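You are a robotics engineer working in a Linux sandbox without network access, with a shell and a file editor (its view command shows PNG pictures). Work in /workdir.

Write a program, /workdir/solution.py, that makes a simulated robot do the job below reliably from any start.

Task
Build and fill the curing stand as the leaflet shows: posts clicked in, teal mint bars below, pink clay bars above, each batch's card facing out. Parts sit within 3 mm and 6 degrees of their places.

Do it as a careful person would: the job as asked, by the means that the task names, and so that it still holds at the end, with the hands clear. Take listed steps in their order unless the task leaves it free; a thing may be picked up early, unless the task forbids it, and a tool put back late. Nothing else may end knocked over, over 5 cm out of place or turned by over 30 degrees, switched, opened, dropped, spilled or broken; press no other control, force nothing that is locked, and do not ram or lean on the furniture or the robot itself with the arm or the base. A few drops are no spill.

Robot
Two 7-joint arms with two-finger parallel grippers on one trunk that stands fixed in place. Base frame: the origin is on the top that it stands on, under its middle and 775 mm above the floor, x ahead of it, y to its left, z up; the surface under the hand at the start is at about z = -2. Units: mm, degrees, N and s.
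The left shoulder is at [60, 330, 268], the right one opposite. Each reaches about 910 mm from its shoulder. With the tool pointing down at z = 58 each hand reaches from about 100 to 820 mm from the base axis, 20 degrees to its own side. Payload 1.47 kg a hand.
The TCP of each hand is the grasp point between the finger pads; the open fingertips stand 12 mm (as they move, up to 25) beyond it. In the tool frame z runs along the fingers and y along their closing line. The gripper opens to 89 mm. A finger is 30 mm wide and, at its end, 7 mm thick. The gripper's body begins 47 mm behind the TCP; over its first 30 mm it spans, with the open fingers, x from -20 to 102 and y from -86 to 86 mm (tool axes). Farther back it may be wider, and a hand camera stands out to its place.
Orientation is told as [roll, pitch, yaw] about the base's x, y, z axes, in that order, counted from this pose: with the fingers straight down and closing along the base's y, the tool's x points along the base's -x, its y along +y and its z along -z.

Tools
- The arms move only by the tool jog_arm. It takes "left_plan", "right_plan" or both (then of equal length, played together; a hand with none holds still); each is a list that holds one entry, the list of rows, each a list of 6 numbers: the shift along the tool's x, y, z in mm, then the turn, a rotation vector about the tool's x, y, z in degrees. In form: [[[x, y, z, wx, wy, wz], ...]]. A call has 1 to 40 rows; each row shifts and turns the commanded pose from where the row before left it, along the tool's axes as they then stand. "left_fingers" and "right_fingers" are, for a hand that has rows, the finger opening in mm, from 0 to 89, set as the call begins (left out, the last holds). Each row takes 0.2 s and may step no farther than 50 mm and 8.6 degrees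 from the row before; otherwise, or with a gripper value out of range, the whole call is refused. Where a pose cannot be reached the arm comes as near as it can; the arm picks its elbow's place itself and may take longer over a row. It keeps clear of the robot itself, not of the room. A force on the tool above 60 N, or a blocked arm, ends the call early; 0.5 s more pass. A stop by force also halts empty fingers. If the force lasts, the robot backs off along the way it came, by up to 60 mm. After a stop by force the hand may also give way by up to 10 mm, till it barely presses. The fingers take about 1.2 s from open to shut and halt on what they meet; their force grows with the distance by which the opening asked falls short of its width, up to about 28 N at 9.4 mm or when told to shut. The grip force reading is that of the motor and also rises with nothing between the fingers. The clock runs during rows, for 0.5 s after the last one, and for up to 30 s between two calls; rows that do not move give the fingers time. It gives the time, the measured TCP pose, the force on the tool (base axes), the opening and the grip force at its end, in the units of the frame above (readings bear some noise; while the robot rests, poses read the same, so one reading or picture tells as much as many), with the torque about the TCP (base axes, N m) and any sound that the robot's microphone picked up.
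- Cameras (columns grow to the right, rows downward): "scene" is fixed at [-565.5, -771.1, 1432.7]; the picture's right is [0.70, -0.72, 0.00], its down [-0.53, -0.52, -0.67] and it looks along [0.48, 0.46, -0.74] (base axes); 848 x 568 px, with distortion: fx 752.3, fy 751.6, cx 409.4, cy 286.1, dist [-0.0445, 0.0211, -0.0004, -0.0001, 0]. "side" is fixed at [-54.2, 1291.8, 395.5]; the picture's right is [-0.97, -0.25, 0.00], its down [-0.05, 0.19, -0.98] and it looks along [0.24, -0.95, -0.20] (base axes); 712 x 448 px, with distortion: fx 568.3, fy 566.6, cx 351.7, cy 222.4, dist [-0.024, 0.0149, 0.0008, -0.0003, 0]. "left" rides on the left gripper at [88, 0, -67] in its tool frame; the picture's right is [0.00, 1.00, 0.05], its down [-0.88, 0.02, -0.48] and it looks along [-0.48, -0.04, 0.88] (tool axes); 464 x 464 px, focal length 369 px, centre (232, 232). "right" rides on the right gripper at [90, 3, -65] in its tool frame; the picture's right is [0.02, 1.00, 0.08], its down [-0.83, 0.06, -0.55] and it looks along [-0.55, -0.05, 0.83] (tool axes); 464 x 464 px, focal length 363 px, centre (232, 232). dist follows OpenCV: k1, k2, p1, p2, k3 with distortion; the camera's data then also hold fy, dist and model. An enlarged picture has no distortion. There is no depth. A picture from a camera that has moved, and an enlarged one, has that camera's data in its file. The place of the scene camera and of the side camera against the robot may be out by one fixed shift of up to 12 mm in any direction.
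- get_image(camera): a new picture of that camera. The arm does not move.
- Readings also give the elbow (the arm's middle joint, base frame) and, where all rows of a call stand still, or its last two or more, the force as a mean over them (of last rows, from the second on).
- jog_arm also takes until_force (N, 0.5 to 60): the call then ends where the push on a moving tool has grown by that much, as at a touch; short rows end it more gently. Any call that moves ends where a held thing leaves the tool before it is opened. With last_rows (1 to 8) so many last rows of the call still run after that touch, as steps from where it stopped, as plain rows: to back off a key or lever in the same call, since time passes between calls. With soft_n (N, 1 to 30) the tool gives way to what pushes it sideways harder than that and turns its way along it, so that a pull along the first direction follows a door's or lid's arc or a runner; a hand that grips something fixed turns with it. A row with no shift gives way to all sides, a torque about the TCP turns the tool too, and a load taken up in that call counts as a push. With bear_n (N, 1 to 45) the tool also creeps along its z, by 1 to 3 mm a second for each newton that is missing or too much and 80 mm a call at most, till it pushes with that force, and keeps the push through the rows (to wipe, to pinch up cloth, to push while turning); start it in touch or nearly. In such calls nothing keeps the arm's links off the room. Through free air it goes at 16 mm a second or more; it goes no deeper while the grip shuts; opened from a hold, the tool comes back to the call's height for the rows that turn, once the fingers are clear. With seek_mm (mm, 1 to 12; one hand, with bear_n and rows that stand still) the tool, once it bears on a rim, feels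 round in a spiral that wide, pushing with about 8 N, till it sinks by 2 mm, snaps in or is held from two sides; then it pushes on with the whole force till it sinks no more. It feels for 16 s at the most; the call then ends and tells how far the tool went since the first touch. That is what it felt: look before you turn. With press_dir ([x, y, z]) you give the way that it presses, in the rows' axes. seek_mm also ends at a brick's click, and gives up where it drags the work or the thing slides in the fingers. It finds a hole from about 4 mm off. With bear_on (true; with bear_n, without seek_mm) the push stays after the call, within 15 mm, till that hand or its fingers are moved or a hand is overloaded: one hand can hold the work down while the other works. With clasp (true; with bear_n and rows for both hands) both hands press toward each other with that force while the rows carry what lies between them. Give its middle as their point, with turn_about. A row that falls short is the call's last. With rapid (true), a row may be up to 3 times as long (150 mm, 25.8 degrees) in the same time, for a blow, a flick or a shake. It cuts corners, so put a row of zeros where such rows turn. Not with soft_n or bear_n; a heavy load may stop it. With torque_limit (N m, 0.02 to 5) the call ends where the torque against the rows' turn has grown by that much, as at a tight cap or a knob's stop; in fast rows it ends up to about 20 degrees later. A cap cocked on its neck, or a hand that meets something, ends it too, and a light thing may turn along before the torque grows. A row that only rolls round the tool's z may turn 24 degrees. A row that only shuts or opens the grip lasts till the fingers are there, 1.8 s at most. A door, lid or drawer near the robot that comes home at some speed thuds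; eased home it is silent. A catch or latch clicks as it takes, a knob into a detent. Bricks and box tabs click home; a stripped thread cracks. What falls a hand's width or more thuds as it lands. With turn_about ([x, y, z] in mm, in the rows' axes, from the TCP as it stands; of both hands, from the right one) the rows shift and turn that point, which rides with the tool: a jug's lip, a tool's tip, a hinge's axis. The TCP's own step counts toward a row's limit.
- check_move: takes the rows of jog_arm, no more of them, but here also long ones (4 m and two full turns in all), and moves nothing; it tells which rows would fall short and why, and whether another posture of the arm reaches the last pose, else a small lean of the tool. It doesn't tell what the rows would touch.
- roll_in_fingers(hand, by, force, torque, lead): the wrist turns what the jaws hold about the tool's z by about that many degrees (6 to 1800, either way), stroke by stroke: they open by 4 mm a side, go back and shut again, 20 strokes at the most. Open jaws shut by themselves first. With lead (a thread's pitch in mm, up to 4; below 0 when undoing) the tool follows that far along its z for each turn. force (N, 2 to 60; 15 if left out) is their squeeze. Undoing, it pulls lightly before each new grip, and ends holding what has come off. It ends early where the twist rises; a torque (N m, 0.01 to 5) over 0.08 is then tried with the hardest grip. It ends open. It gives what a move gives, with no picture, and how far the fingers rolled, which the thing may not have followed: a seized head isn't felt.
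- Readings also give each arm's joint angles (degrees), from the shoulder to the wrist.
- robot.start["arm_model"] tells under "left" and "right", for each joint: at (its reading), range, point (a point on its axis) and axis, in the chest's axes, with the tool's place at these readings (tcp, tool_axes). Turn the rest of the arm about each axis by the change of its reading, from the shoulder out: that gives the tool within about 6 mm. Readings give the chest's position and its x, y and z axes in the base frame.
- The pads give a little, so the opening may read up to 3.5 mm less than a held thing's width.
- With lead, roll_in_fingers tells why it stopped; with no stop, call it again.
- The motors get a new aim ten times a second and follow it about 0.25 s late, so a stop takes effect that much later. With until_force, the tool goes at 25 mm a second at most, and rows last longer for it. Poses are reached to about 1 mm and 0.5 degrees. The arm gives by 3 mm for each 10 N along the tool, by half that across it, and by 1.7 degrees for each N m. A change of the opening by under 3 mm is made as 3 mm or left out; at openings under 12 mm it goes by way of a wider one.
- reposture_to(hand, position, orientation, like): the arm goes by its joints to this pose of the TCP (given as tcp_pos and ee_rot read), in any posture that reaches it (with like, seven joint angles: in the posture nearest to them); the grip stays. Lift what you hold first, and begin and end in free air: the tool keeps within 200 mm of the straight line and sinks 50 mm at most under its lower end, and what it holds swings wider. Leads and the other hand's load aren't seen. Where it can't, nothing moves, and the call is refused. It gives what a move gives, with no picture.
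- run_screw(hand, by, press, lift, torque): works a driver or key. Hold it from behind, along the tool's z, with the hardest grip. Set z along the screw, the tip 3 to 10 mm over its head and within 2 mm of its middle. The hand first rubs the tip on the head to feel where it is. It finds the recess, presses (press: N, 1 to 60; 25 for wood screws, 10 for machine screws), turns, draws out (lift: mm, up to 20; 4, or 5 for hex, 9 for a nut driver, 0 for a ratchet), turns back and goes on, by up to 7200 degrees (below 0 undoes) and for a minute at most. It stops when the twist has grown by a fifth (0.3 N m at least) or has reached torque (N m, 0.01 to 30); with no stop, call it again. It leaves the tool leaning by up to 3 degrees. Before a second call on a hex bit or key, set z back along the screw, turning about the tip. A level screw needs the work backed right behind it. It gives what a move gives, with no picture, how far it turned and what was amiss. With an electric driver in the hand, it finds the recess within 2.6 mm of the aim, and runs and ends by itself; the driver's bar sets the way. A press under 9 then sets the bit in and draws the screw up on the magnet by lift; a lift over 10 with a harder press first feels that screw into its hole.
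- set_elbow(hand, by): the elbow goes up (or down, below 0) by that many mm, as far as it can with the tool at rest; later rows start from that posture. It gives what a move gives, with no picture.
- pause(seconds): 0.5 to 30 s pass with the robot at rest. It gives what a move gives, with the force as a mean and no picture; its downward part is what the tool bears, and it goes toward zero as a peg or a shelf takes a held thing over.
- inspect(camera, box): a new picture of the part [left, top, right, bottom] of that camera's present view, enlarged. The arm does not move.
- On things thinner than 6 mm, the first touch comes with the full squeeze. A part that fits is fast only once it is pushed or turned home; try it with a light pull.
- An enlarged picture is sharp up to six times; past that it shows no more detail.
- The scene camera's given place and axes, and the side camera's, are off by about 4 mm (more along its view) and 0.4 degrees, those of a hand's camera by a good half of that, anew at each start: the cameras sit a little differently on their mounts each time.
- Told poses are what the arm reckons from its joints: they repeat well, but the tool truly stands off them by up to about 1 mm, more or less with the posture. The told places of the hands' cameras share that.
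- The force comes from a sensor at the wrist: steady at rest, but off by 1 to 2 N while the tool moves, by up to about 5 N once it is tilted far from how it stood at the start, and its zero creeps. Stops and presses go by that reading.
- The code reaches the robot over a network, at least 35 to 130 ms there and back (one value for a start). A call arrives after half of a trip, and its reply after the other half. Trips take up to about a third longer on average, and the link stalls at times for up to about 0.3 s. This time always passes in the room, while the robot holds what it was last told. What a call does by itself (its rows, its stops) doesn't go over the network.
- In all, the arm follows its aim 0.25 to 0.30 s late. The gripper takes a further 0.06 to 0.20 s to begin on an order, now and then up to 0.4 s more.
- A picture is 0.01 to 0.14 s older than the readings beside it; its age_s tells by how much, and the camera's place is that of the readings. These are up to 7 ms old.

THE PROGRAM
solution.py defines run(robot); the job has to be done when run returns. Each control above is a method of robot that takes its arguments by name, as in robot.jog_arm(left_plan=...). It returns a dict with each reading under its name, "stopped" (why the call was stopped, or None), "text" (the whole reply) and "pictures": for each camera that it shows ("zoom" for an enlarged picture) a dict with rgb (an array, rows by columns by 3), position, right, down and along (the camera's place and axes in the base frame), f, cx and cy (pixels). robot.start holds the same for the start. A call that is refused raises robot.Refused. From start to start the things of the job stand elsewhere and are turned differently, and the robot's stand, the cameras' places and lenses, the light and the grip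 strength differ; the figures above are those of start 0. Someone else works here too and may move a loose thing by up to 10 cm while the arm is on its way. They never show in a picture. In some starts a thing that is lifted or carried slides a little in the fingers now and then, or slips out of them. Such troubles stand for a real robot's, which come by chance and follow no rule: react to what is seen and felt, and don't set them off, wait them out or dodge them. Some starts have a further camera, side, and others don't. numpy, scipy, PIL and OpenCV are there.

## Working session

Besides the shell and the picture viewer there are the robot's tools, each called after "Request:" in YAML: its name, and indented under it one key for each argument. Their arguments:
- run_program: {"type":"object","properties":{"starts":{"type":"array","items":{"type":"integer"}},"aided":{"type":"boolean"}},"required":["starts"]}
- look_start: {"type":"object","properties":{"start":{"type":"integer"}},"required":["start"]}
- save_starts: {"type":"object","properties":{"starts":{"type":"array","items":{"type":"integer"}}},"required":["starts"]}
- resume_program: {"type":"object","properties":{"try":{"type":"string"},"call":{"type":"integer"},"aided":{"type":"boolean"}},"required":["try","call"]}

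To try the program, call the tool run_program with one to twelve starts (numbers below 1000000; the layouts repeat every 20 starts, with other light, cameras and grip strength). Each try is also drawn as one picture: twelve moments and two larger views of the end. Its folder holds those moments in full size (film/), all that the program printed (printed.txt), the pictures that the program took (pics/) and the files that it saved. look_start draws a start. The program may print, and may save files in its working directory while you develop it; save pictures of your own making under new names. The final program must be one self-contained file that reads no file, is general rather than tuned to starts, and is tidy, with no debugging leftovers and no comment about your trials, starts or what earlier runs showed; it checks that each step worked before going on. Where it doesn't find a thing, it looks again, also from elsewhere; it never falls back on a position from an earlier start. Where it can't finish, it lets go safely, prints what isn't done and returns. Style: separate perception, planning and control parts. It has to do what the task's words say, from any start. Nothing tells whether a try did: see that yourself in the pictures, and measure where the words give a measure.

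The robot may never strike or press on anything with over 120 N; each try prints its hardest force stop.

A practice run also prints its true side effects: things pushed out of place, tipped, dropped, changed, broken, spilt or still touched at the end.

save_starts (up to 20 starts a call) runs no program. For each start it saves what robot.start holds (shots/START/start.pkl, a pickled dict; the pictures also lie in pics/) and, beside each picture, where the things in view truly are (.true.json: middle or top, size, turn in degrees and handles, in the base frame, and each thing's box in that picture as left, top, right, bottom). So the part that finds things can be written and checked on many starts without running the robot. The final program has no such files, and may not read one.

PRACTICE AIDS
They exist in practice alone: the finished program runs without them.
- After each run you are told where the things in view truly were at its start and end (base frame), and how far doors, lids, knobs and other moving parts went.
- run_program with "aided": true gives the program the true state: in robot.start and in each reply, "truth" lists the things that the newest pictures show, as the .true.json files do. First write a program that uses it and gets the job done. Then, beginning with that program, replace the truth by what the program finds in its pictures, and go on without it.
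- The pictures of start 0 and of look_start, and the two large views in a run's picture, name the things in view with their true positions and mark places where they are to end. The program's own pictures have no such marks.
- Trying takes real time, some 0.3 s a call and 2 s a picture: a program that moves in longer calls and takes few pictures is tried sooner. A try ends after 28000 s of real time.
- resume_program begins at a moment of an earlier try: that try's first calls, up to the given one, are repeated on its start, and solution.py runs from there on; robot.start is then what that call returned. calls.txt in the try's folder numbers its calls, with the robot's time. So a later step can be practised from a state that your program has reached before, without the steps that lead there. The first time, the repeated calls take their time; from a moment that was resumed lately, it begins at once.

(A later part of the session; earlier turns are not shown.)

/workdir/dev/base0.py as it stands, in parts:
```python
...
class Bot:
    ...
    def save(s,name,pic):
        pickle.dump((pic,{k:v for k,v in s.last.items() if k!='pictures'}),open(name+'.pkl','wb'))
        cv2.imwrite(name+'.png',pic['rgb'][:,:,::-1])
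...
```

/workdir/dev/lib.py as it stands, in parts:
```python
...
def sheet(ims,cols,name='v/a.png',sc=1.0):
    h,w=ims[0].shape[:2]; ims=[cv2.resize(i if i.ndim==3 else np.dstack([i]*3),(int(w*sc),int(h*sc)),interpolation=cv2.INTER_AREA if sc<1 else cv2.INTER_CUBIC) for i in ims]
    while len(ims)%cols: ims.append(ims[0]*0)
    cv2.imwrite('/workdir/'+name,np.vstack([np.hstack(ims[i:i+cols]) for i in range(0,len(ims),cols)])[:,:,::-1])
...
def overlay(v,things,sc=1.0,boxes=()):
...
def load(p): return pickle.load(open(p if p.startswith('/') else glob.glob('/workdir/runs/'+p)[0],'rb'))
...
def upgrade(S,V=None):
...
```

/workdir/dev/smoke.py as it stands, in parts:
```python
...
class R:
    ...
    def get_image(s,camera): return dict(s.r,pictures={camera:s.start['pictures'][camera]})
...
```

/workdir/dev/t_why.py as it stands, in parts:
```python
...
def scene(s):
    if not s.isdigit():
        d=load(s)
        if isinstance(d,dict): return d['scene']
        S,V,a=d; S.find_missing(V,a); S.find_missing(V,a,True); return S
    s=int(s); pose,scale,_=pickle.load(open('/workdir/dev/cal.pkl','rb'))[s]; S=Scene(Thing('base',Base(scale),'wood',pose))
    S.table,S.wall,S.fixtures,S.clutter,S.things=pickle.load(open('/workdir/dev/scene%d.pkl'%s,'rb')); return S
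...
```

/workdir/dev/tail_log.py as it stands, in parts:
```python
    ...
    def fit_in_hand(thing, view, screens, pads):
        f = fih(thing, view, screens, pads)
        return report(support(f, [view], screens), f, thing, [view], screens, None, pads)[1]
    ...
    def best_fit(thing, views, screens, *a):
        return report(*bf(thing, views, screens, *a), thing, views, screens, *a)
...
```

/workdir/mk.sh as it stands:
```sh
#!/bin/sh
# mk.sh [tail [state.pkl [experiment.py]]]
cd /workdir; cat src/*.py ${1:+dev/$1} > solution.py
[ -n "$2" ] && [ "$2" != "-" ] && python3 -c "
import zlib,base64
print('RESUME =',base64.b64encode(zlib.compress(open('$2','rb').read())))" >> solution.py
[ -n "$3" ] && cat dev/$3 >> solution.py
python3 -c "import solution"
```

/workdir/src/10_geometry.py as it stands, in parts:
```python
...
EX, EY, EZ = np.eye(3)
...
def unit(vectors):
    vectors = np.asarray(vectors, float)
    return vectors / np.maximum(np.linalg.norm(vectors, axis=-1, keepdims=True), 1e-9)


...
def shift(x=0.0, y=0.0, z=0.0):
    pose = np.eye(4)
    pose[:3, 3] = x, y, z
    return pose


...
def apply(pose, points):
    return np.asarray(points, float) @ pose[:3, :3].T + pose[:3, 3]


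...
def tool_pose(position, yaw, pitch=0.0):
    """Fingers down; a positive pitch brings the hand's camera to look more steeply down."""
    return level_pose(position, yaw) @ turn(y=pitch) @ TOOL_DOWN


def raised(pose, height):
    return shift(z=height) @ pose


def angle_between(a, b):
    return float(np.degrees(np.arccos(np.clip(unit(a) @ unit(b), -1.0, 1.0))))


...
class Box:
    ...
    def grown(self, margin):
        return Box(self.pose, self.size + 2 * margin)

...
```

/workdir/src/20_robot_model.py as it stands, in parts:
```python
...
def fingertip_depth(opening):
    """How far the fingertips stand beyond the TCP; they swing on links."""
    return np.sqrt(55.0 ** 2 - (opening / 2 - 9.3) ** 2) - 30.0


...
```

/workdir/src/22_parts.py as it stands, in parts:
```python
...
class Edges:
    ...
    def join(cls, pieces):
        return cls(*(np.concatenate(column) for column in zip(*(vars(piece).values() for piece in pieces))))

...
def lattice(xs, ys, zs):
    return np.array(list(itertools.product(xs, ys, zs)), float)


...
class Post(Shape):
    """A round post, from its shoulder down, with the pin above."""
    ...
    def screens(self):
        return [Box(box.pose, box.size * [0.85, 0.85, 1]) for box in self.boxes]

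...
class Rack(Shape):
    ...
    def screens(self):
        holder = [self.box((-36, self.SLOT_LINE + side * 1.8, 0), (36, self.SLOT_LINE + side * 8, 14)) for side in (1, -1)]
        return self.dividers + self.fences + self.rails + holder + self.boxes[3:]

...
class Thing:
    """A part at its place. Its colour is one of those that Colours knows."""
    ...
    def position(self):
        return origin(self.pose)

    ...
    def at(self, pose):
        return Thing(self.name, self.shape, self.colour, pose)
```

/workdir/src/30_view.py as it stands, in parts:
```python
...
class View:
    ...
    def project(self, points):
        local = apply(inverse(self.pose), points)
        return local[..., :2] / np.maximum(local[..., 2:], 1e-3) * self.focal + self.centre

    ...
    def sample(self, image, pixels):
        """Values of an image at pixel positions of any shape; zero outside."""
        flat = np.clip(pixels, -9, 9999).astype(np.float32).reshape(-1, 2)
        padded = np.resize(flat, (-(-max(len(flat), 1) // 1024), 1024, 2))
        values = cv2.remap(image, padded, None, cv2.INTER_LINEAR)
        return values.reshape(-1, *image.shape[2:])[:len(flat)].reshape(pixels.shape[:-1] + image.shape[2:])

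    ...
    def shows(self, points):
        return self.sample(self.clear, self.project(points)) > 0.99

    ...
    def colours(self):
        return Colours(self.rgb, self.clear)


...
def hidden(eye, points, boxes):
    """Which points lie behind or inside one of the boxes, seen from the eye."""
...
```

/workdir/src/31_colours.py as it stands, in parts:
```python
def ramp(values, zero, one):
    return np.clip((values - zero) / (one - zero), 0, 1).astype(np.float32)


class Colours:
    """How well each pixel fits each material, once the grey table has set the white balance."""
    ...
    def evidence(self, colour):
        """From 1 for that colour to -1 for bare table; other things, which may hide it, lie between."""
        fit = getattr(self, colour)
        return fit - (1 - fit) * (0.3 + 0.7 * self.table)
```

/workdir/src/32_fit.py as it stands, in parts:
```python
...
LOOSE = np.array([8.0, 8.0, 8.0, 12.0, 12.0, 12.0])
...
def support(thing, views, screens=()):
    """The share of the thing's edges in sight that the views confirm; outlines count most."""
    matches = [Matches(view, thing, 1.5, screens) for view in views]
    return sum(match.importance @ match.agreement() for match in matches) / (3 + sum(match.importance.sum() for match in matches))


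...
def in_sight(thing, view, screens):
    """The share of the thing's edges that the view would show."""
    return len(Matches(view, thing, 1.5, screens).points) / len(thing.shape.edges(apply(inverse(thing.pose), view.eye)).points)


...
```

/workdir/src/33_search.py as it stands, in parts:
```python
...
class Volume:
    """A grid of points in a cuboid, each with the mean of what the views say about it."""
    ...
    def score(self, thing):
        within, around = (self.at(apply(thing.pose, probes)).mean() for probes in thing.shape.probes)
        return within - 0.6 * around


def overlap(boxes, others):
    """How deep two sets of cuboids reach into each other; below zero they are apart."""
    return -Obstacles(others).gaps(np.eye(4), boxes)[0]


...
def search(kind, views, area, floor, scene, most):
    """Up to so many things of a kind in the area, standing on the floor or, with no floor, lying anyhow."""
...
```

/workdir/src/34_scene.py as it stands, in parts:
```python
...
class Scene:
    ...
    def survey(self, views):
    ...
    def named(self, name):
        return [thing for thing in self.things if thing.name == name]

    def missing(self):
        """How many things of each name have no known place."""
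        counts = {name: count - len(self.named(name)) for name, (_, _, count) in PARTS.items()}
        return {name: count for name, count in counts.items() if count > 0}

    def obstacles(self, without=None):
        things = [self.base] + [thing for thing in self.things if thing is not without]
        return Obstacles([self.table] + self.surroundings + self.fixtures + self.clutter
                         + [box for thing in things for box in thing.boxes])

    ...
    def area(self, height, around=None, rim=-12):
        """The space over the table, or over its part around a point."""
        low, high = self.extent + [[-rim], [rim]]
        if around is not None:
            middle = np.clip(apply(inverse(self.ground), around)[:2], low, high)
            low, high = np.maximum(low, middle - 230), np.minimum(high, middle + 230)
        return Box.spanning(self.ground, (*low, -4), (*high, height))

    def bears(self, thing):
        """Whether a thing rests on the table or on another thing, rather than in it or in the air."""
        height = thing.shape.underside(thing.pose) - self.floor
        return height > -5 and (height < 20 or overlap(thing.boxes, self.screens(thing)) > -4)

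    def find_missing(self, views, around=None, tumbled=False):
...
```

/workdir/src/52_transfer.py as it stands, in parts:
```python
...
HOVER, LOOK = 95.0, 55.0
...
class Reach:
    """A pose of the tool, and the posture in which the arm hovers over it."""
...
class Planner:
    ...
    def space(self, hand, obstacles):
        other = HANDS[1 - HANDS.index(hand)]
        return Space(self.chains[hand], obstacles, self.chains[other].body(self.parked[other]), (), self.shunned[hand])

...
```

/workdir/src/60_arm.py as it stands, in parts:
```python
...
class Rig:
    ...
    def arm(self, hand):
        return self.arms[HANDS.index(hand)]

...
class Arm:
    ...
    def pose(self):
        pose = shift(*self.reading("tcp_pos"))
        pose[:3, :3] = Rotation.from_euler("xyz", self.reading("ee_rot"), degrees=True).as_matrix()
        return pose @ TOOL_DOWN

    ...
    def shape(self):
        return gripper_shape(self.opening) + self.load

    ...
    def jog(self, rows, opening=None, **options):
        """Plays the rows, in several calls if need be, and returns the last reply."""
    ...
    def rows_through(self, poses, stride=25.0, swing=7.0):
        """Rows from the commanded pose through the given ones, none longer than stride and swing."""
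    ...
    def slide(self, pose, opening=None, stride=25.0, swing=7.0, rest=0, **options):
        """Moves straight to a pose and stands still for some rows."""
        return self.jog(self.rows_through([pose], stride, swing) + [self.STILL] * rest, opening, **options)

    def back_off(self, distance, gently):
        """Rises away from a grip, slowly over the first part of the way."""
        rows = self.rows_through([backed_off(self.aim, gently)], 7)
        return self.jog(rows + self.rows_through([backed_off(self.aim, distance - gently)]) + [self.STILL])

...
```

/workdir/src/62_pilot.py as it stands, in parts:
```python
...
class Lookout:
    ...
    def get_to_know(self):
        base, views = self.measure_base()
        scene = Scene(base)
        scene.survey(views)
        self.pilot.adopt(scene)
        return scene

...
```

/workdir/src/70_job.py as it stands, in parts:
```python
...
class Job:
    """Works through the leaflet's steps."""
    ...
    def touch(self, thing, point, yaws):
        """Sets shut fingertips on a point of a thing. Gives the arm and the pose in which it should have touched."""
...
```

View /workdir/v/a.png

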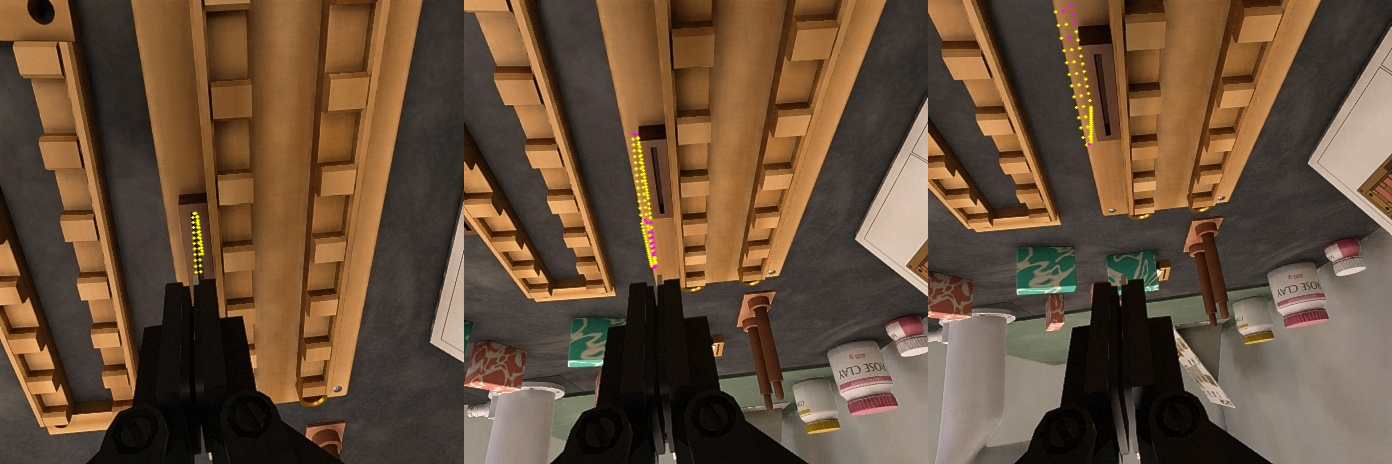

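```bash
cd /workdir && cat > dev/x_drag.py <<'E'
def experiment(robot):
    job = Job(robot); job.scene = scene = job.lookout.get_to_know(); pilot = job.pilot; arm = job.rig.arm('left')
    def where():
        r = robot.get_image(camera='scene'); x = [x for x in r['truth'] + robot.get_image(camera='left')['truth'] if x['name'] == 'mint card'][0]
        return np.array(x['centre']), x['yaw']
    p = np.array([411., 534, 1]); way = 1
    for tag, stride, force, deep, opening in (('b4', 8, 4, 0, 28), ('b10', 8, 10, 0, 28), ('p2', 8, 0, 2, 28), ('b4 slow', 2.5, 4, 0, 28), ('b4 fast', 25, 4, 0, 28), ('b2', 8, 2, 0, 28), ('p1', 8, 0, 1, 28), ('cage', 8, 2, 0, 62)):
        tool = tool_pose(p + (1 + fingertip_depth(opening)) * EZ, 180)
        posture, c = pilot.planner.space('left', scene.obstacles()).posture([raised(tool, HOVER), tool])
        pilot.touch(arm, Reach(tool, posture, 0), opening)
        way = 1 if p[1] < 600 else -1
        if force: arm.jog([arm.STILL] * 3 + arm.rows_through([shift(y=50 * way) @ arm.aim], stride, 3), bear_n=force)
        else:
            arm.slide(raised(arm.aim, -deep)); print('F', arm.force); arm.slide(shift(y=50 * way) @ arm.aim, stride=stride)
        F = arm.force; arm.back_off(HOVER, 14)
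        q, yaw = where(); print('X', tag, (q - p) * way, yaw, F); p = q
E
./mk.sh tail_log.py runs/025_start5/state0209.pkl x_drag.py
```

```text
(no output)
```

Request:
resume_program:
  try: "025_start5"
  call: 209
  aided: true

```text
start 5: the program ran to its end; ended at 454 s after 77 calls; force stops 0; side effects: none; picture: runs/035_start5/film.png
truly, at the start (base frame, mm): upper shelf middle [272.0, 179.0, 9.0], turned -96.0 degrees; mint soap bar middle [156.0, 190.0, 25.0], turned 142.0 degrees; mint soap bar middle [561.0, 589.0, 25.0], turned 13.0 degrees; mint soap bar middle [264.0, -59.0, 25.0], turned -109.0 degrees; mint soap bar middle [384.0, 437.0, 25.0], turned 138.0 degrees; mint soap bar middle [361.0, -120.0, 25.0], turned 89.0 degrees; mint soap bar middle [101.0, -28.0, 25.0], turned -54.0 degrees; mint card middle [440.0, 574.0, 23.0], turned -92.0 degrees; clay soap bar middle [193.0, 386.0, 25.0], turned 73.0 degrees; clay soap bar middle [340.0, 683.0, 25.0], turned -58.0 degrees; clay soap bar middle [356.0, 555.0, 25.0], turned -116.0 degrees; clay soap bar middle [318.0, -243.0, 25.0], turned -114.0 degrees; clay soap bar middle [122.0, -106.0, 25.0], turned 23.0 degrees; clay soap bar middle [211.0, -289.0, 25.0], turned 157.0 degrees; clay card middle [408.0, -192.0, 23.0], turned -92.0 degrees; shelf post middle [477.0, 425.0, 58.0], turned -92.0 degrees
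truly, at the end (base frame, mm): upper shelf middle [272.0, 179.0, 9.0], turned -96.0 degrees; mint soap bar middle [156.0, 190.0, 25.0], turned 142.0 degrees; mint soap bar middle [561.0, 589.0, 25.0], turned 13.0 degrees; mint soap bar middle [264.0, -59.0, 25.0], turned -109.0 degrees; mint soap bar middle [384.0, 437.0, 25.0], turned 138.0 degrees; mint soap bar middle [361.0, -120.0, 25.0], turned 89.0 degrees; mint soap bar middle [101.0, -28.0, 25.0], turned -54.0 degrees; mint card middle [411.0, 627.0, 1.0], turned -90.0 degrees; clay soap bar middle [193.0, 386.0, 25.0], turned 73.0 degrees; clay soap bar middle [340.0, 683.0, 25.0], turned -58.0 degrees; clay soap bar middle [356.0, 555.0, 25.0], turned -116.0 degrees; clay soap bar middle [318.0, -243.0, 25.0], turned -114.0 degrees; clay soap bar middle [122.0, -106.0, 25.0], turned 23.0 degrees; clay soap bar middle [211.0, -289.0, 25.0], turned 157.0 degrees; clay card middle [380.0, -188.0, 7.0], turned -102.0 degrees; shelf post middle [456.0, 416.0, 19.0], turned -70.0 degrees
```

```bash
cd /workdir && d=$(ls -d runs/* | tail -1); echo $d; grep -v "^ *$" $d/printed.txt | grep -v "touch touch" | cut -c1-150 | head -30
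```

```text
runs/035_start5
X b4 [ 0. 29.  0.] -89.0 [ 1.1 -1.7  3.8]
X b10 [ 1. 31.  0.] -94.0 [ 0.3 -4.9  9.7]
F [-1.2 -0.7  5.1]
X p2 [ 1. 31.  0.] -93.0 [ 0.5 -1.3  5. ]
X b4 slow [-1. 31. -0.] -92.0 [-0.3  2.4  3.8]
X b4 fast [ 0. 28.  0.] -91.0 [-0.3 -1.5  3.7]
X b2 [ 1. 20. -0.] -91.0 [1.  1.4 2.5]
F [-0.3 -0.1  2.8]
X p1 [-0. 21. -0.] -92.0 [0.3 2.  2.9]
X cage [-2. 46.  0.] -90.0 [ 0.6 -1.5  2.8]
TILTS [('upper shelf', 0), ('mint soap bar', 0), ('mint card', 90), ('clay soap bar', 0), ('clay card', 110), ('shelf post', 77)]
END t 453.6 real 112 cpu 1
```

```bash
cd /workdir && cat > /tmp/c.py <<'E'
exec(open('/workdir/dev/lib.py').read())
S,V,p,tt=load('025_start5/d0209.pkl'); upgrade(S)
t=min(load('034_start5/state1337.pkl' if os.path.exists('/workdir/runs/034_start5/state1337.pkl') else '034_start5/f446.pkl')['scene'].named('post'),key=lambda t:t.position[2]) if os.path.exists('/workdir/runs/034_start5/state1337.pkl') else load('034_start5/f446.pkl')[1]
print(t.pose[:3,2],t.position,t.middle,tt)
sol=S.screens(); r,f=best_fit(t,V,sol,(LOOSE,)); vol=Volume(V,lambda c:c.evidence('brown'),S.area(260,p))
print(r,vol.score(f),S.bears(f),overlap(f.boxes,sol),[vol.at(apply(f.pose,q)).round(1) for q in f.shape.probes])
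sheet([overlay(v,[f]) for v in V]+[(v.colours.brown*255).astype(np.uint8) for v in V],4,sc=0.75)
E
python3 /tmp/c.py
```

```text
[0.92 0.3  0.24] [490.38 427.39  26.82] [447.96 413.55  15.97] {'shelf post': {'name': 'shelf post', 'centre': [456.0, 416.0, 19.0], 'size': [15.0, 15.0, 110.0], 'yaw': -70.0, 'tilt': 77, 'foot_top_z': [-2.0, 40.0]}}
0.5405530905345899 0.8805501 True -22.078571123225288 [array([1. , 1. , 1. , 1. , 1. , 1. , 1. , 1. , 1. , 1. , 1. , 0.7, 0.7], dtype=float32), array([ 0.7,  1. ,  0.9,  1. ,  0.9,  0.9,  1. ,  1. ,  1. ,  1. ,  1. ,  1. , -1. , -0.9, -1. , -0.2,  0.4,  0.3, -0.9, -0.7, -1. ,  0. ,  0.8,  0.6, -0. , -0.8, -0.1,
       -0.6, -0.9, -0.8, -0.2, -0.9], dtype=float32)]
```

View /workdir/v/a.png

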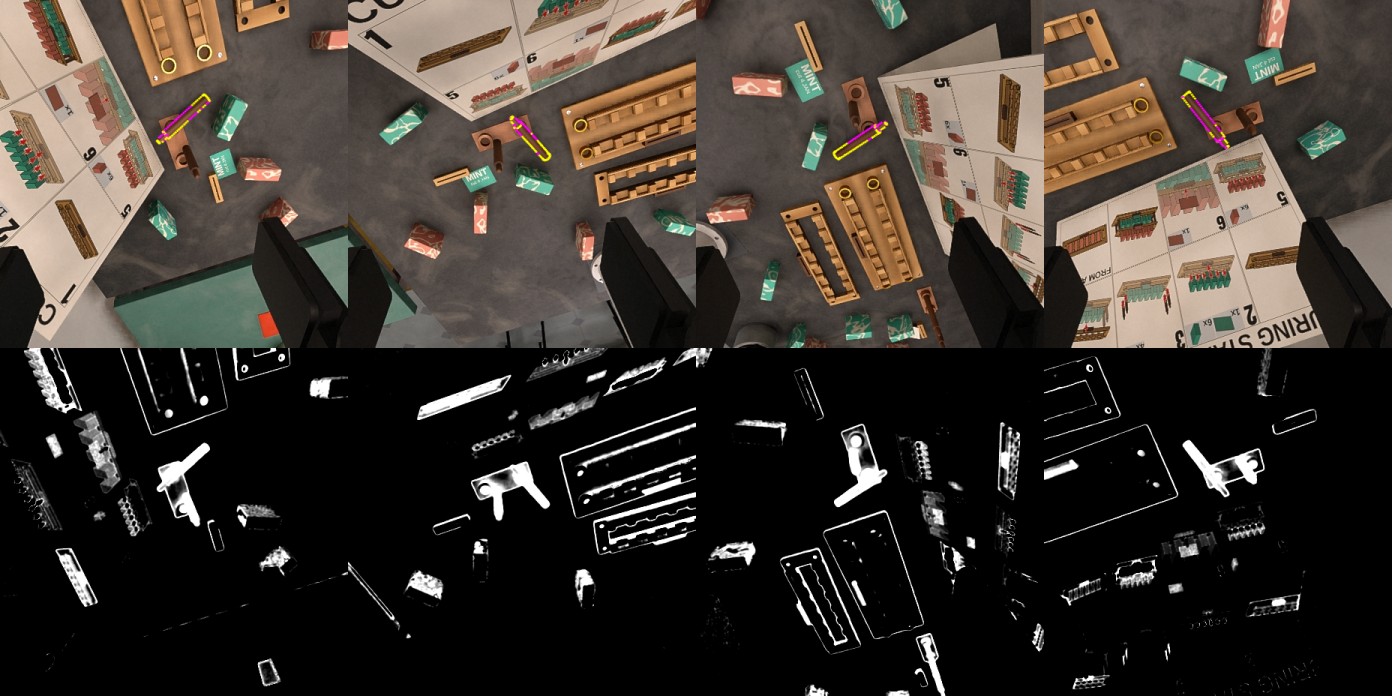

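```bash
cd /workdir && cat > /tmp/c.py <<'E'
exec(open('/workdir/dev/lib.py').read())
fs={int(f.split('start')[1].split('/')[0]):f for f in sorted(glob.glob('/workdir/runs/0[12]*/survey.pkl')) if '025_' not in f}
for s,f in sorted(fs.items()):
    _,V,a=load(f); S=load(sorted(glob.glob(f[:-10]+'state*.pkl'))[0])['scene']; P=[];H=[]
    posts=S.named('post')
    for t in posts:
        o=min((q for q in posts if q is not t),key=lambda q:np.linalg.norm(q.position-t.position)); m=(o.position+t.position)/2; m[2]=S.floor+4
        for v in V:
            for L,pts in ((P,apply(t.pose,lattice([0],[0],range(-70,0,10)))),(H,m+lattice((-10,0,10),[0],[0]))):
                ok=v.shows(pts)&(~hidden(v.eye,pts,[b.grown(2) for q in S.things for b in q.boxes if L is H or q is not t]))
                if ok.any(): c=v.colours; L.append(np.c_[tuple(v.sample(x.astype(np.float32),v.project(pts[ok])) for x in (c.light,c.red,c.yellow,c.light+1.5*c.yellow))])
    P=np.concatenate(P);H=np.concatenate(H)
    print(s,'post',np.median(P,0)[:3],np.percentile(P[:,3],[10,50,90]),'holder',np.median(H,0)[:3],np.percentile(H[:,3],[10,50,90]))
E
python3 /tmp/c.py
```

```text
Traceback (most recent call last):
  File "/tmp/c.py", line 4, in <module>
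    _,V,a=load(f); S=load(sorted(glob.glob(f[:-10]+'state*.pkl'))[0])['scene']; P=[];H=[]
                          ~~~~~~~~~~~~~~~~~~~~~~~~~~~~~~~~~~~~~~~^^^
IndexError: list index out of range
```

```bash
cd /workdir && sed -i "s/if '025_' not in f}/if '025_' not in f and glob.glob(f[:-10]+'state*.pkl')}/" /tmp/c.py && python3 /tmp/c.py
```

```text
2 post [-0.57  0.5   0.41] [-0.41  0.07  0.33] holder [0.19 0.15 0.8 ] [1.29 1.39 1.5 ]
3 post [-0.53  0.44  0.49] [-0.38  0.22  0.43] holder [0.66 0.21 0.24] [0.9  1.03 1.13]
4 post [-0.39  0.4   0.35] [-0.35  0.11  0.44] holder [0.67 0.27 0.51] [1.31 1.41 1.53]
5 post [-0.57  0.5   0.49] [-0.3   0.15  0.49] holder [0.54 0.36 0.27] [0.83 0.97 1.07]
6 post [-0.56  0.45  0.55] [-0.26  0.3   0.59] holder [0.6  0.17 0.68] [1.51 1.66 1.8 ]
7 post [-0.51  0.37  0.45] [-0.21  0.23  0.5 ] holder [0.56 0.34 0.22] [0.79 0.89 0.96]
10 post [-0.45  0.46  0.45] [-0.3   0.21  0.44] holder [0.45 0.26 0.25] [0.69 0.83 0.98]
11 post [-0.57  0.42  0.38] [-0.49  0.05  0.32] holder [0.61 0.25 0.16] [0.74 0.86 0.94]
12 post [-0.6   0.49  0.43] [-0.4   0.09  0.35] holder [0.55 0.27 0.28] [0.69 0.97 1.08]
13 post [-0.39  0.42  0.51] [-0.06  0.42  0.74] holder [0.51 0.24 0.46] [1.06 1.19 1.32]
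14 post [-0.39  0.41  0.36] [-0.24  0.17  0.48] holder [0.65 0.18 0.29] [0.96 1.11 1.22]
15 post [-0.48  0.47  0.5 ] [-0.21  0.27  0.59] holder [0.49 0.31 0.41] [0.91 1.11 1.29]
16 post [-0.47  0.41  0.4 ] [-0.17  0.21  0.45] holder [0.83 0.23 0.29] [0.96 1.26 1.34]
17 post [-0.24  0.4   0.35] [-0.21  0.28  0.63] holder [0.69 0.25 0.16] [0.8  0.94 1.02]
18 post [-0.53  0.43  0.36] [-0.4   0.03  0.28] holder [0.43 0.27 0.47] [1.07 1.14 1.22]
19 post [-0.41  0.4   0.32] [-0.4   0.13  0.37] holder [0.68 0.27 0.19] [0.83 0.96 1.04]
20 post [-0.51  0.51  0.37] [-0.44  0.1   0.32] holder [0.47 0.28 0.49] [1.06 1.2  1.33]
21 post [-0.5   0.4   0.33] [-0.46  0.06  0.32] holder [0.52 0.11 0.62] [1.31 1.47 1.55]
24 post [-0.48  0.44  0.34] [-0.35  0.06  0.36] holder [0.45 0.31 0.35] [0.85 0.98 1.08]
25 post [-0.44  0.43  0.34] [-0.36  0.12  0.38] holder [0.53 0.36 0.18] [0.7  0.81 0.94]
28 post [-0.35  0.41  0.36] [-0.31  0.21  0.59] holder [0.33 0.18 0.44] [0.79 1.05 1.3 ]
29 post [-0.53  0.43  0.48] [-0.24  0.22  0.5 ] holder [0.38 0.19 0.91] [1.64 1.77 1.98]
33 post [-0.51  0.41  0.47] [-0.2   0.28  0.52] holder [0.72 0.24 0.3 ] [1.07 1.17 1.26]
```

```bash
cd /workdir && cat > dev/t_posts.py <<'E'
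exec(open('/workdir/dev/lib.py').read())
if sys.argv[1]=='new':
    def brown(self):
        warm = ramp(self.red, 0.08, 0.18) * ramp(self.yellow - 0.3 * self.red, -0.02, 0.06)
        return warm * np.interp(self.light + 1.5 * self.yellow, [0.15, 0.6, 0.85], [1, 0.65, 0]).astype(np.float32)
    Colours.brown=cached_property(brown); Colours.brown.__set_name__(Colours,'brown')
out=[]
true=np.array([456.,416,19])
for f in ['/workdir/runs/025_start5/d0209.pkl']+sorted(glob.glob('/workdir/runs/034_start5/s[0-9]*.pkl'))[:40]:
    S,V,p=load(f)[:3]; upgrade(S)
    if 'post' not in S.missing() or (p is not None and np.linalg.norm((p-true)[:2])>150) or (p is None and len([o for o in out if o[0]=='S'])>3): continue
    S.missing=lambda S=S:{'post':1} if len(S.named('post'))<4 else {}
    n=len(S.things); S.find_missing(V,p); S.find_missing(V,p,True)
    out.append(('S' if p is None else 'a')+''.join('%.0f/%.2f'%(np.linalg.norm(apply(t.pose,[0,0,-38])-true),support(t,V,S.screens(t))) for t in S.things[n:]))
print(out)
R=[]
for f in sorted(glob.glob('/workdir/runs/024_*/f*.pkl')):
    views,t,sc,a=load(f)
    if t.name!='post': continue
    if a[0] is None: g=fit_in_hand(t,views[0],sc,a[1]); r=support(g,views,sc)
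    else: r,g=best_fit(t,views,sc,*a)
    R.append(np.r_[r,g.position,apply(g.pose,[0,0,-100]),a[0] is None])
np.save('/tmp/posts_%s.npy'%sys.argv[1],R)
E
(OMP_NUM_THREADS=1 python3 dev/t_posts.py old & OMP_NUM_THREADS=1 python3 dev/t_posts.py new > /tmp/n.txt; wait; cat /tmp/n.txt); python3 -c "
import numpy as np
a,b=np.load('/tmp/posts_old.npy'),np.load('/tmp/posts_new.npy'); print(len(a),a[:,0].mean(),b[:,0].mean(),np.percentile(abs(a-b),[50,90,100],axis=0).round(2))"
```

```text
['a70/0.801/0.53', 'a70/0.811/0.54', 'S', 'S', 'S', 'S', 'a', 'a', 'a', 'a1/0.52']
['a70/0.86', 'a70/0.86', 'S', 'S', 'S', 'S', 'a', 'a', 'a', 'a']
115 0.7488558554667645 0.763031637011098 [[0.01 0.01 0.01 0.01 0.01 0.01 0.01 0.  ]
 [0.04 0.04 0.04 0.05 0.07 0.07 0.05 0.  ]
 [0.12 4.02 2.52 2.5  4.02 2.36 2.51 0.  ]]
```

```bash
cd /workdir && cat > /tmp/c.py <<'E'
s=open('/workdir/dev/t_posts.py').read(); exec(s[:s.index('out=[]')])
true=np.array([456.,416,19]); ax=unit([.92,.3,.24]); bf=best_fit; n=0
def best_fit(t,*a):
    r,g=bf(t,*a); L.append('%.0f,%.0f>%.0f,%.0f:%.2f'%(np.linalg.norm(apply(t.pose,[0,0,-38])-true),angle_between(t.pose[:3,2],ax),np.linalg.norm(apply(g.pose,[0,0,-38])-true),angle_between(g.pose[:3,2],ax),r)); return r,g
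for f in sorted(glob.glob('/workdir/runs/034_start5/s[0-9]*.pkl'))[1:9]:
    S,V,p=load(f)[:3]
    if (p is not None and np.linalg.norm((p-true)[:2])>150): continue
    L=[]; kind=Thing('post',Post(S.scale),'brown'); r=search(kind,V,S.area(260,p),None,S,1)
    t=min(load('034_start5/state1337.pkl')['scene'].named('post'),key=lambda t:t.position[2]); vol=Volume(V,lambda c:c.evidence('brown'),S.area(260,p)); near=[v for v in V if in_sight(t,v,S.screens())>.2]
    print(len(V),len(near),'sup %.2f vol %.2f'%(support(t,near,S.screens()),vol.score(t)),len(r),len(L),[l for l in L if int(l.split(',')[0])<60])
E
python3 /tmp/c.py old; python3 /tmp/c.py new
```

```text
Traceback (most recent call last):
  File "/tmp/c.py", line 9, in <module>
    t=min(load('034_start5/state1337.pkl')['scene'].named('post'),key=lambda t:t.position[2]); vol=Volume(V,lambda c:c.evidence('brown'),S.area(260,p)); near=[v for v in V if in_sight(t,v,S.screens())>.2]
          ~~~~^^^^^^^^^^^^^^^^^^^^^^^^^^^^
  File "<string>", line 37, in load
IndexError: list index out of range
Traceback (most recent call last):
  File "/tmp/c.py", line 9, in <module>
    t=min(load('034_start5/state1337.pkl')['scene'].named('post'),key=lambda t:t.position[2]); vol=Volume(V,lambda c:c.evidence('brown'),S.area(260,p)); near=[v for v in V if in_sight(t,v,S.screens())>.2]
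          ~~~~^^^^^^^^^^^^^^^^^^^^^^^^^^^^
  File "<string>", line 37, in load
IndexError: list index out of range
```

```bash
cd /workdir && ls && wc -l src/*.py && cat mk.sh && ls runs | tail -30
```

```text
dev
mk.sh
pics
runs
shots
solution.py
src
src_bak2
src_bak3
start0
t_truth.py
v
    18 src/00_head.py
   128 src/10_geometry.py
    50 src/20_robot_model.py
    85 src/21_chain.py
   354 src/22_parts.py
   139 src/30_view.py
    62 src/31_colours.py
   193 src/32_fit.py
   213 src/33_search.py
   154 src/34_scene.py
    31 src/40_seats.py
   168 src/50_space.py
   240 src/52_transfer.py
   130 src/54_stroke.py
   187 src/60_arm.py
   172 src/62_pilot.py
   101 src/64_fitting.py
   271 src/70_job.py
  2696 total
#!/bin/sh
# mk.sh [tail [state.pkl [experiment.py]]]
cd /workdir; cat src/*.py ${1:+dev/$1} > solution.py
[ -n "$2" ] && [ "$2" != "-" ] && python3 -c "
import zlib,base64
print('RESUME =',base64.b64encode(zlib.compress(open('$2','rb').read())))" >> solution.py
[ -n "$3" ] && cat dev/$3 >> solution.py
python3 -c "import solution"
020_start18
020_start19
020_start7
021_start19
022_start14
023_start14
024_start20
024_start21
024_start24
024_start25
024_start28
024_start29
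024_start33
025_start0
025_start13
025_start16
025_start18
025_start3
025_start5
025_start9
026_start16
027_start5
028_start5
029_start5
030_start5
031_start0
032_start0
033_start0
034_start5
035_start5
```

```bash
cd /workdir && cat src/70_job.py
```

```text
# ======================================================================================
# Control: the job
# ======================================================================================

STEPS = ("mint bar", "mint card", "post", "upper shelf", "clay bar", "clay card")
CHECKED_STEPS = ("post", "clay card")
ARM_ERROR = np.array([0.8, 0.8, 0.1, 0.02, 0.02, 0.15])


class Transfer:
    """Takes one thing with one arm and sets it down."""

    def __init__(self, pilot, picking):
        self.pilot, self.scene, self.planner = pilot, pilot.scene, pilot.planner
        self.arm = pilot.rig.arm(picking.hand)
        self.picking, self.thing, self.width = picking, picking.thing, picking.width
        self.held = inverse(picking.reach.tool) @ self.thing.lifted
        self.opening = min(self.width + 2 * handling(self.thing).taking, FULL_OPENING)

    def carry_out(self, needed):
        """If the thing does not go into a seat, it is set on a free spot, or back where it was."""
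        arm, thing = self.arm, self.thing
        try:
            self.take(needed)
            former = Seat(thing.name, thing.pose, depth=self.picking.seats[0].depth)
            for seats in (self.picking.seats, *self.planner.free_seats(thing), [former]):
                pose = self.put(seats)
                if pose is not None:
                    break
            self.leave(self.put_down_here() if pose is None else pose)
        except Slip:
            self.scene.last_seen, self.scene.last_held[thing.name] = origin(arm.pose), arm.pose @ self.held
            arm.slide(raised(arm.aim, 40), stride=10)
            raise Trouble(f"the {thing.name} slipped out of the fingers") from None

    def take(self, needed):
        """Grips the thing and lifts it. Its edges must have the needed support in the pictures."""
        arm, thing = self.arm, self.thing
        self.pilot.park(self.pilot.rig.other(arm))
        views = self.side_views()
        self.pilot.travel(arm, self.picking.reach.posture)
        arm.set_fingers(self.opening)
        tool, rating = self.approach(views, needed)
        if not self.is_between_fingers(tool, rating - 0.12):
            arm.slide(backed_off(tool, HOVER), stride=15)
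            tool, _ = self.approach([], max(needed, rating - 0.15))
        if not arm.is_at(tool, 3.5) or not self.grip():
            arm.set_fingers(self.opening)
            arm.slide(backed_off(tool, HOVER), stride=15)
            arm.shunned.append(self.picking.reach.posture)
            self.scene.lose(thing)
            raise Trouble(f"the fingers did not get hold of the {thing.name}")
        self.scene.take(thing)
        self.hold(inverse(nudge(step_between(tool, arm.pose) * [1, 0, 1, 0, 1, 0])) @ self.held)
        arm.back_off(HOVER, gently=20)

    def side_views(self):
        """A card is looked at from the side as well, since the hand that grips it sees it edge on."""
        thing, facing = self.thing, heading(self.thing.pose[:3, 1])
        angles = [(facing + turned, 35) for turned in (0, 180, 40, -40, 140, -140)]
        looking = isinstance(thing.shape, Card) and self.pilot.face(self.arm, thing.middle, 270, angles)
        return [self.arm.view()] if looking else []

    def approach(self, views, needed):
        """Looks at the thing and its neighbours and lowers the open fingers. Gives the grip and the edges' support."""
        thing, scene, views = self.thing, self.scene, views + [self.arm.view()]
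        for other in [other for other in scene.things if np.linalg.norm(other.position - thing.position) < 110]:
            if other not in scene.seated:
                scene.confirm(other, views, needed if other is thing else 0.35)
        if thing not in scene.things:
            raise Trouble(f"the {thing.name} is not where it was")
        tool = thing.lifted @ inverse(self.held)
        if not np.isfinite(self.planner.tightness([tool], self.opening, scene.obstacles(thing), 0.0)[0]):
            raise Trouble(f"there is no room for that grip on the {thing.name}")
        self.arm.slide(tool, stride=5, until_force=6)
        return tool, support(thing, views, scene.screens(thing))

    def is_between_fingers(self, tool, needed):
        return self.arm.is_at(tool, 3.5) and staying(self.thing, [self.arm.view()], self.scene.screens(self.thing)) > needed

    def grip(self):
        self.arm.set_fingers(0)
        return max(self.width - 5, 0.6) < self.arm.opening < self.width + 3

    def hold(self, held):
        self.held = held
        self.arm.load, self.arm.least_opening = self.thing.at(held).boxes, max(self.width - 6, 0.6)

    def check_hold(self, view):
        """Sees how the thing sits in the fingers, and tells whether that is about as before."""
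        pads = view.tool @ shift(z=fingertip_depth(self.width) - 10)
        held = inverse(view.tool) @ fit_in_hand(self.thing.at(view.tool @ self.held), view, self.scene.screens(), pads).pose
        change = step_between(self.held, held)
        self.hold(held)
        return abs(change).max() < 6

    def put(self, seats):
        """Brings the thing into one of the seats and gives its pose there, or None if it does not go in."""
        arm, thing = self.arm, self.thing
        for _ in range(4):
            placing = self.planner.placing(arm.hand, thing, self.held, self.width, seats)
            if placing is None:
                break
            seat, goal = placing.seat, placing.goal
            elsewhere = [other for other in seats if np.linalg.norm(origin(other.pose) - origin(seat.pose)) > 1]
            if not self.carry(placing.reach):
                seats = elsewhere or seats
                continue
            view = arm.view()
            if self.check_hold(view):
                if seat.rack:
                    screens = self.scene.screens(seat.rack) + thing.at(view.tool @ self.held).screens
                    seen = fit(seat.rack, [view], ARM_ERROR, shift(*origin(goal)), (2.5, 1.5), screens)
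                    goal = seen.pose @ inverse(seat.rack.pose) @ goal
                seating = SEATING[type(thing.shape)] if seat.depth else set_down
                if seating(arm, thing, self.held, goal @ inverse(self.held), seat.depth):
                    return placing.goal
                seats = seats if seat.depth else elsewhere
            arm.back_off(HOVER - height_over(arm, placing.reach.tool), gently=20)
        return None

    def carry(self, reach):
        """Brings the thing over its place and tells whether that worked."""
        over = backed_off(reach.tool, LOOK)
        with suppress(Trouble):
            self.pilot.travel(self.arm, reach.posture)
            self.arm.slide(over, stride=14, rest=1)
        return self.arm.is_at(over, 4.0)

    def put_down_here(self):
        """Lowers the thing onto whatever is under it and gives its pose there."""
        arm = self.arm
        arm.slide(raised(arm.aim, self.scene.floor - origin(arm.pose)[2]), stride=5, until_force=4)
        return arm.pose @ self.held

    def leave(self, pose):
        arm, thing = self.arm, self.thing
        arm.load, thing.pose = [], pose
        arm.set_fingers(self.width + 2 * handling(thing).leaving)
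        self.scene.things.append(thing)
        arm.back_off(HOVER, gently=28)
        # A post in its socket is checked by touch, when it is pressed home.
        if not any(isinstance(thing.shape, Post) and seat.misfit(thing) < 1 for seat in seats_for(thing.name, self.scene)):
            self.scene.confirm(thing, [arm.view()])


def draw(pilot, stroke):
    """Sets the fingertips on a thing and draws it over the table."""
    arm, thing, tool = pilot.rig.arm(stroke.hand), stroke.thing, stroke.reach.tool
    if pilot.touch(arm, stroke.reach, StrokePlanner.OPENING):
        end = raised(stroke.end, height_over(arm, tool))
        arm.jog([arm.STILL] * 3 + arm.rows_through([end], 8, 3), bear_n=4)
        thing.pose = stroke.goal
    arm.back_off(HOVER, gently=14)
    pilot.scene.last_held[thing.name] = thing.pose
    pilot.scene.confirm(thing, [arm.view()], 0.6)


class Job:
    """Works through the leaflet's steps."""
    MOST_TROUBLES = 12

    def __init__(self, robot):
        self.rig = Rig(robot)
        self.pilot = Pilot(self.rig)
        self.lookout = Lookout(self.pilot)
        self.scene, self.busy_hand = None, HANDS[1]

    def left_to_do(self):
        seated = [thing.name for thing in self.scene.seated] if self.scene else []
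        return {name: PARTS[name][2] - seated.count(name) for name in STEPS if seated.count(name) < PARTS[name][2]}

    def work(self):
        self.scene = self.lookout.get_to_know()
        troubles, fewest = 0, np.inf
        while self.left_to_do() and troubles < self.MOST_TROUBLES:
            try:
                self.step(troubles)
            except Trouble as trouble:
                print(f"Looking again: {trouble}.")
                troubles += 0.5
            left = sum(self.left_to_do().values())
            troubles, fewest = (0, left) if left < fewest else (troubles + 0.5, fewest)

    def step(self, troubles):
        """Moves one thing. After troubles, the choices vary and a poorer sight of a thing will do."""
        scene, name = self.scene, next(iter(self.left_to_do()))
        if scene.missing() and (scene.missing() != self.lookout.not_found or troubles):
            self.lookout.find_missing()
        self.tick_off(name)
        loose, seats = self.open_work(name)
        if name == next(iter(self.left_to_do()), None):
            if not loose:
                raise Trouble(f"a {name} is nowhere to be seen")
            move = self.pilot.planner.next_move(loose, seats, self.busy_hand, whim=max(troubles - 1, 0))
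            if not move:
                scene.lose(loose[0])
                raise Trouble(f"there is no way to take the {name}")
            self.busy_hand, self.rig.clicked = move.hand, False
            if isinstance(move, Stroke):
                draw(self.pilot, move)
            else:
                Transfer(self.pilot, move).carry_out(needed=max(0.6 - 0.08 * troubles, 0.3))
            self.tick_off(name)
        if name in CHECKED_STEPS and name not in self.left_to_do():
            self.lookout.look_around(scene.base.position)

    def open_work(self, name):
        """The loose parts of that name, and their empty seats."""
        scene = self.scene
        seats = [seat for seat in seats_for(name, scene)
                 if not any(thing.name == name and seat.misfit(thing) < 3 for thing in scene.seated)]
        return [thing for thing in scene.named(name) if thing not in scene.seated], seats

    def tick_off(self, name):
        """Notes the parts that are seen in their seats; a post must also have clicked, and a card stand upright."""
        for thing, seat in itertools.product(*self.open_work(name)):
            for _ in range(3 if isinstance(thing.shape, Card) else 0):
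                if thing in self.scene.things and seat.misfit(thing) < 2.5 and angle_between(thing.pose[:3, 2], EZ) > 3.5:
                    self.straighten(thing, seat)
            if thing in self.scene.things and seat.misfit(thing) < 1:
                if isinstance(thing.shape, Post):
                    self.press_home(thing)
                self.scene.seated.append(thing)

    def touch(self, thing, point, yaws):
        """Sets shut fingertips on a point of a thing. Gives the arm and the pose in which it should have touched."""
        plan = self.pilot.planner.pressing(thing, point, yaws, self.busy_hand)
        if plan is None:
            raise Trouble(f"there is no way to press on the {thing.name}")
        self.busy_hand, reach = plan
        arm = self.rig.arm(self.busy_hand)
        self.pilot.touch(arm, reach, 0)
        return arm, reach.tool

    def press_home(self, post):
        """Presses on the post's pin until it clicks or goes no deeper."""
        rig = self.rig
        if not rig.clicked:
            yaws = heading(-rig.arm(self.busy_hand).pose[:3, 0]) + np.array(sorted(range(-150, 181, 30), key=abs))
            arm, tool = self.touch(post, apply(post.pose, Post.PIN_LENGTH * post.shape.scale * EZ), yaws)
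            press(arm, 47, lambda: rig.clicked or height_over(arm, tool) < -8)
            height = height_over(arm, tool)
            arm.slide(raised(tool, LOOK))
            if not rig.clicked and not -8 < height < 3:
                self.scene.lose(post)
                raise Trouble("the post did not click in")
        rig.clicked = False

    def straighten(self, card, seat):
        """Draws the upper edge of a card that leans in its slot over its foot."""
        across, top = seat.pose[:3, 1], apply(card.pose, Card.HEIGHT * card.shape.scale * EZ)
        arm, _ = self.touch(card, top - 9 * across, heading(across) + np.array([0, 180]))
        way = across * np.clip((card.position - top) @ across, -5.5, 5.5)
        arm.jog(arm.rows_through([raised(arm.aim, -1), shift(*way - EZ) @ arm.aim, shift(*way + 3 * EZ) @ arm.aim], 1))
        arm.back_off(HOVER, gently=7)
        card.pose = seat.pose
        self.scene.confirm(card, [arm.view()])


def run(robot):
    job = Job(robot)
    try:
        job.work()
    except Trouble as trouble:
        print(f"Stopping: {trouble}.")
    for arm in job.rig.arms if job.pilot.planner else []:
        with suppress(Trouble):
            job.pilot.park(arm)
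    left = ", ".join(f"{count} x {name}" for name, count in job.left_to_do().items())
    print(f"Not done: {left}." if left else "The stand is built and filled.")
```

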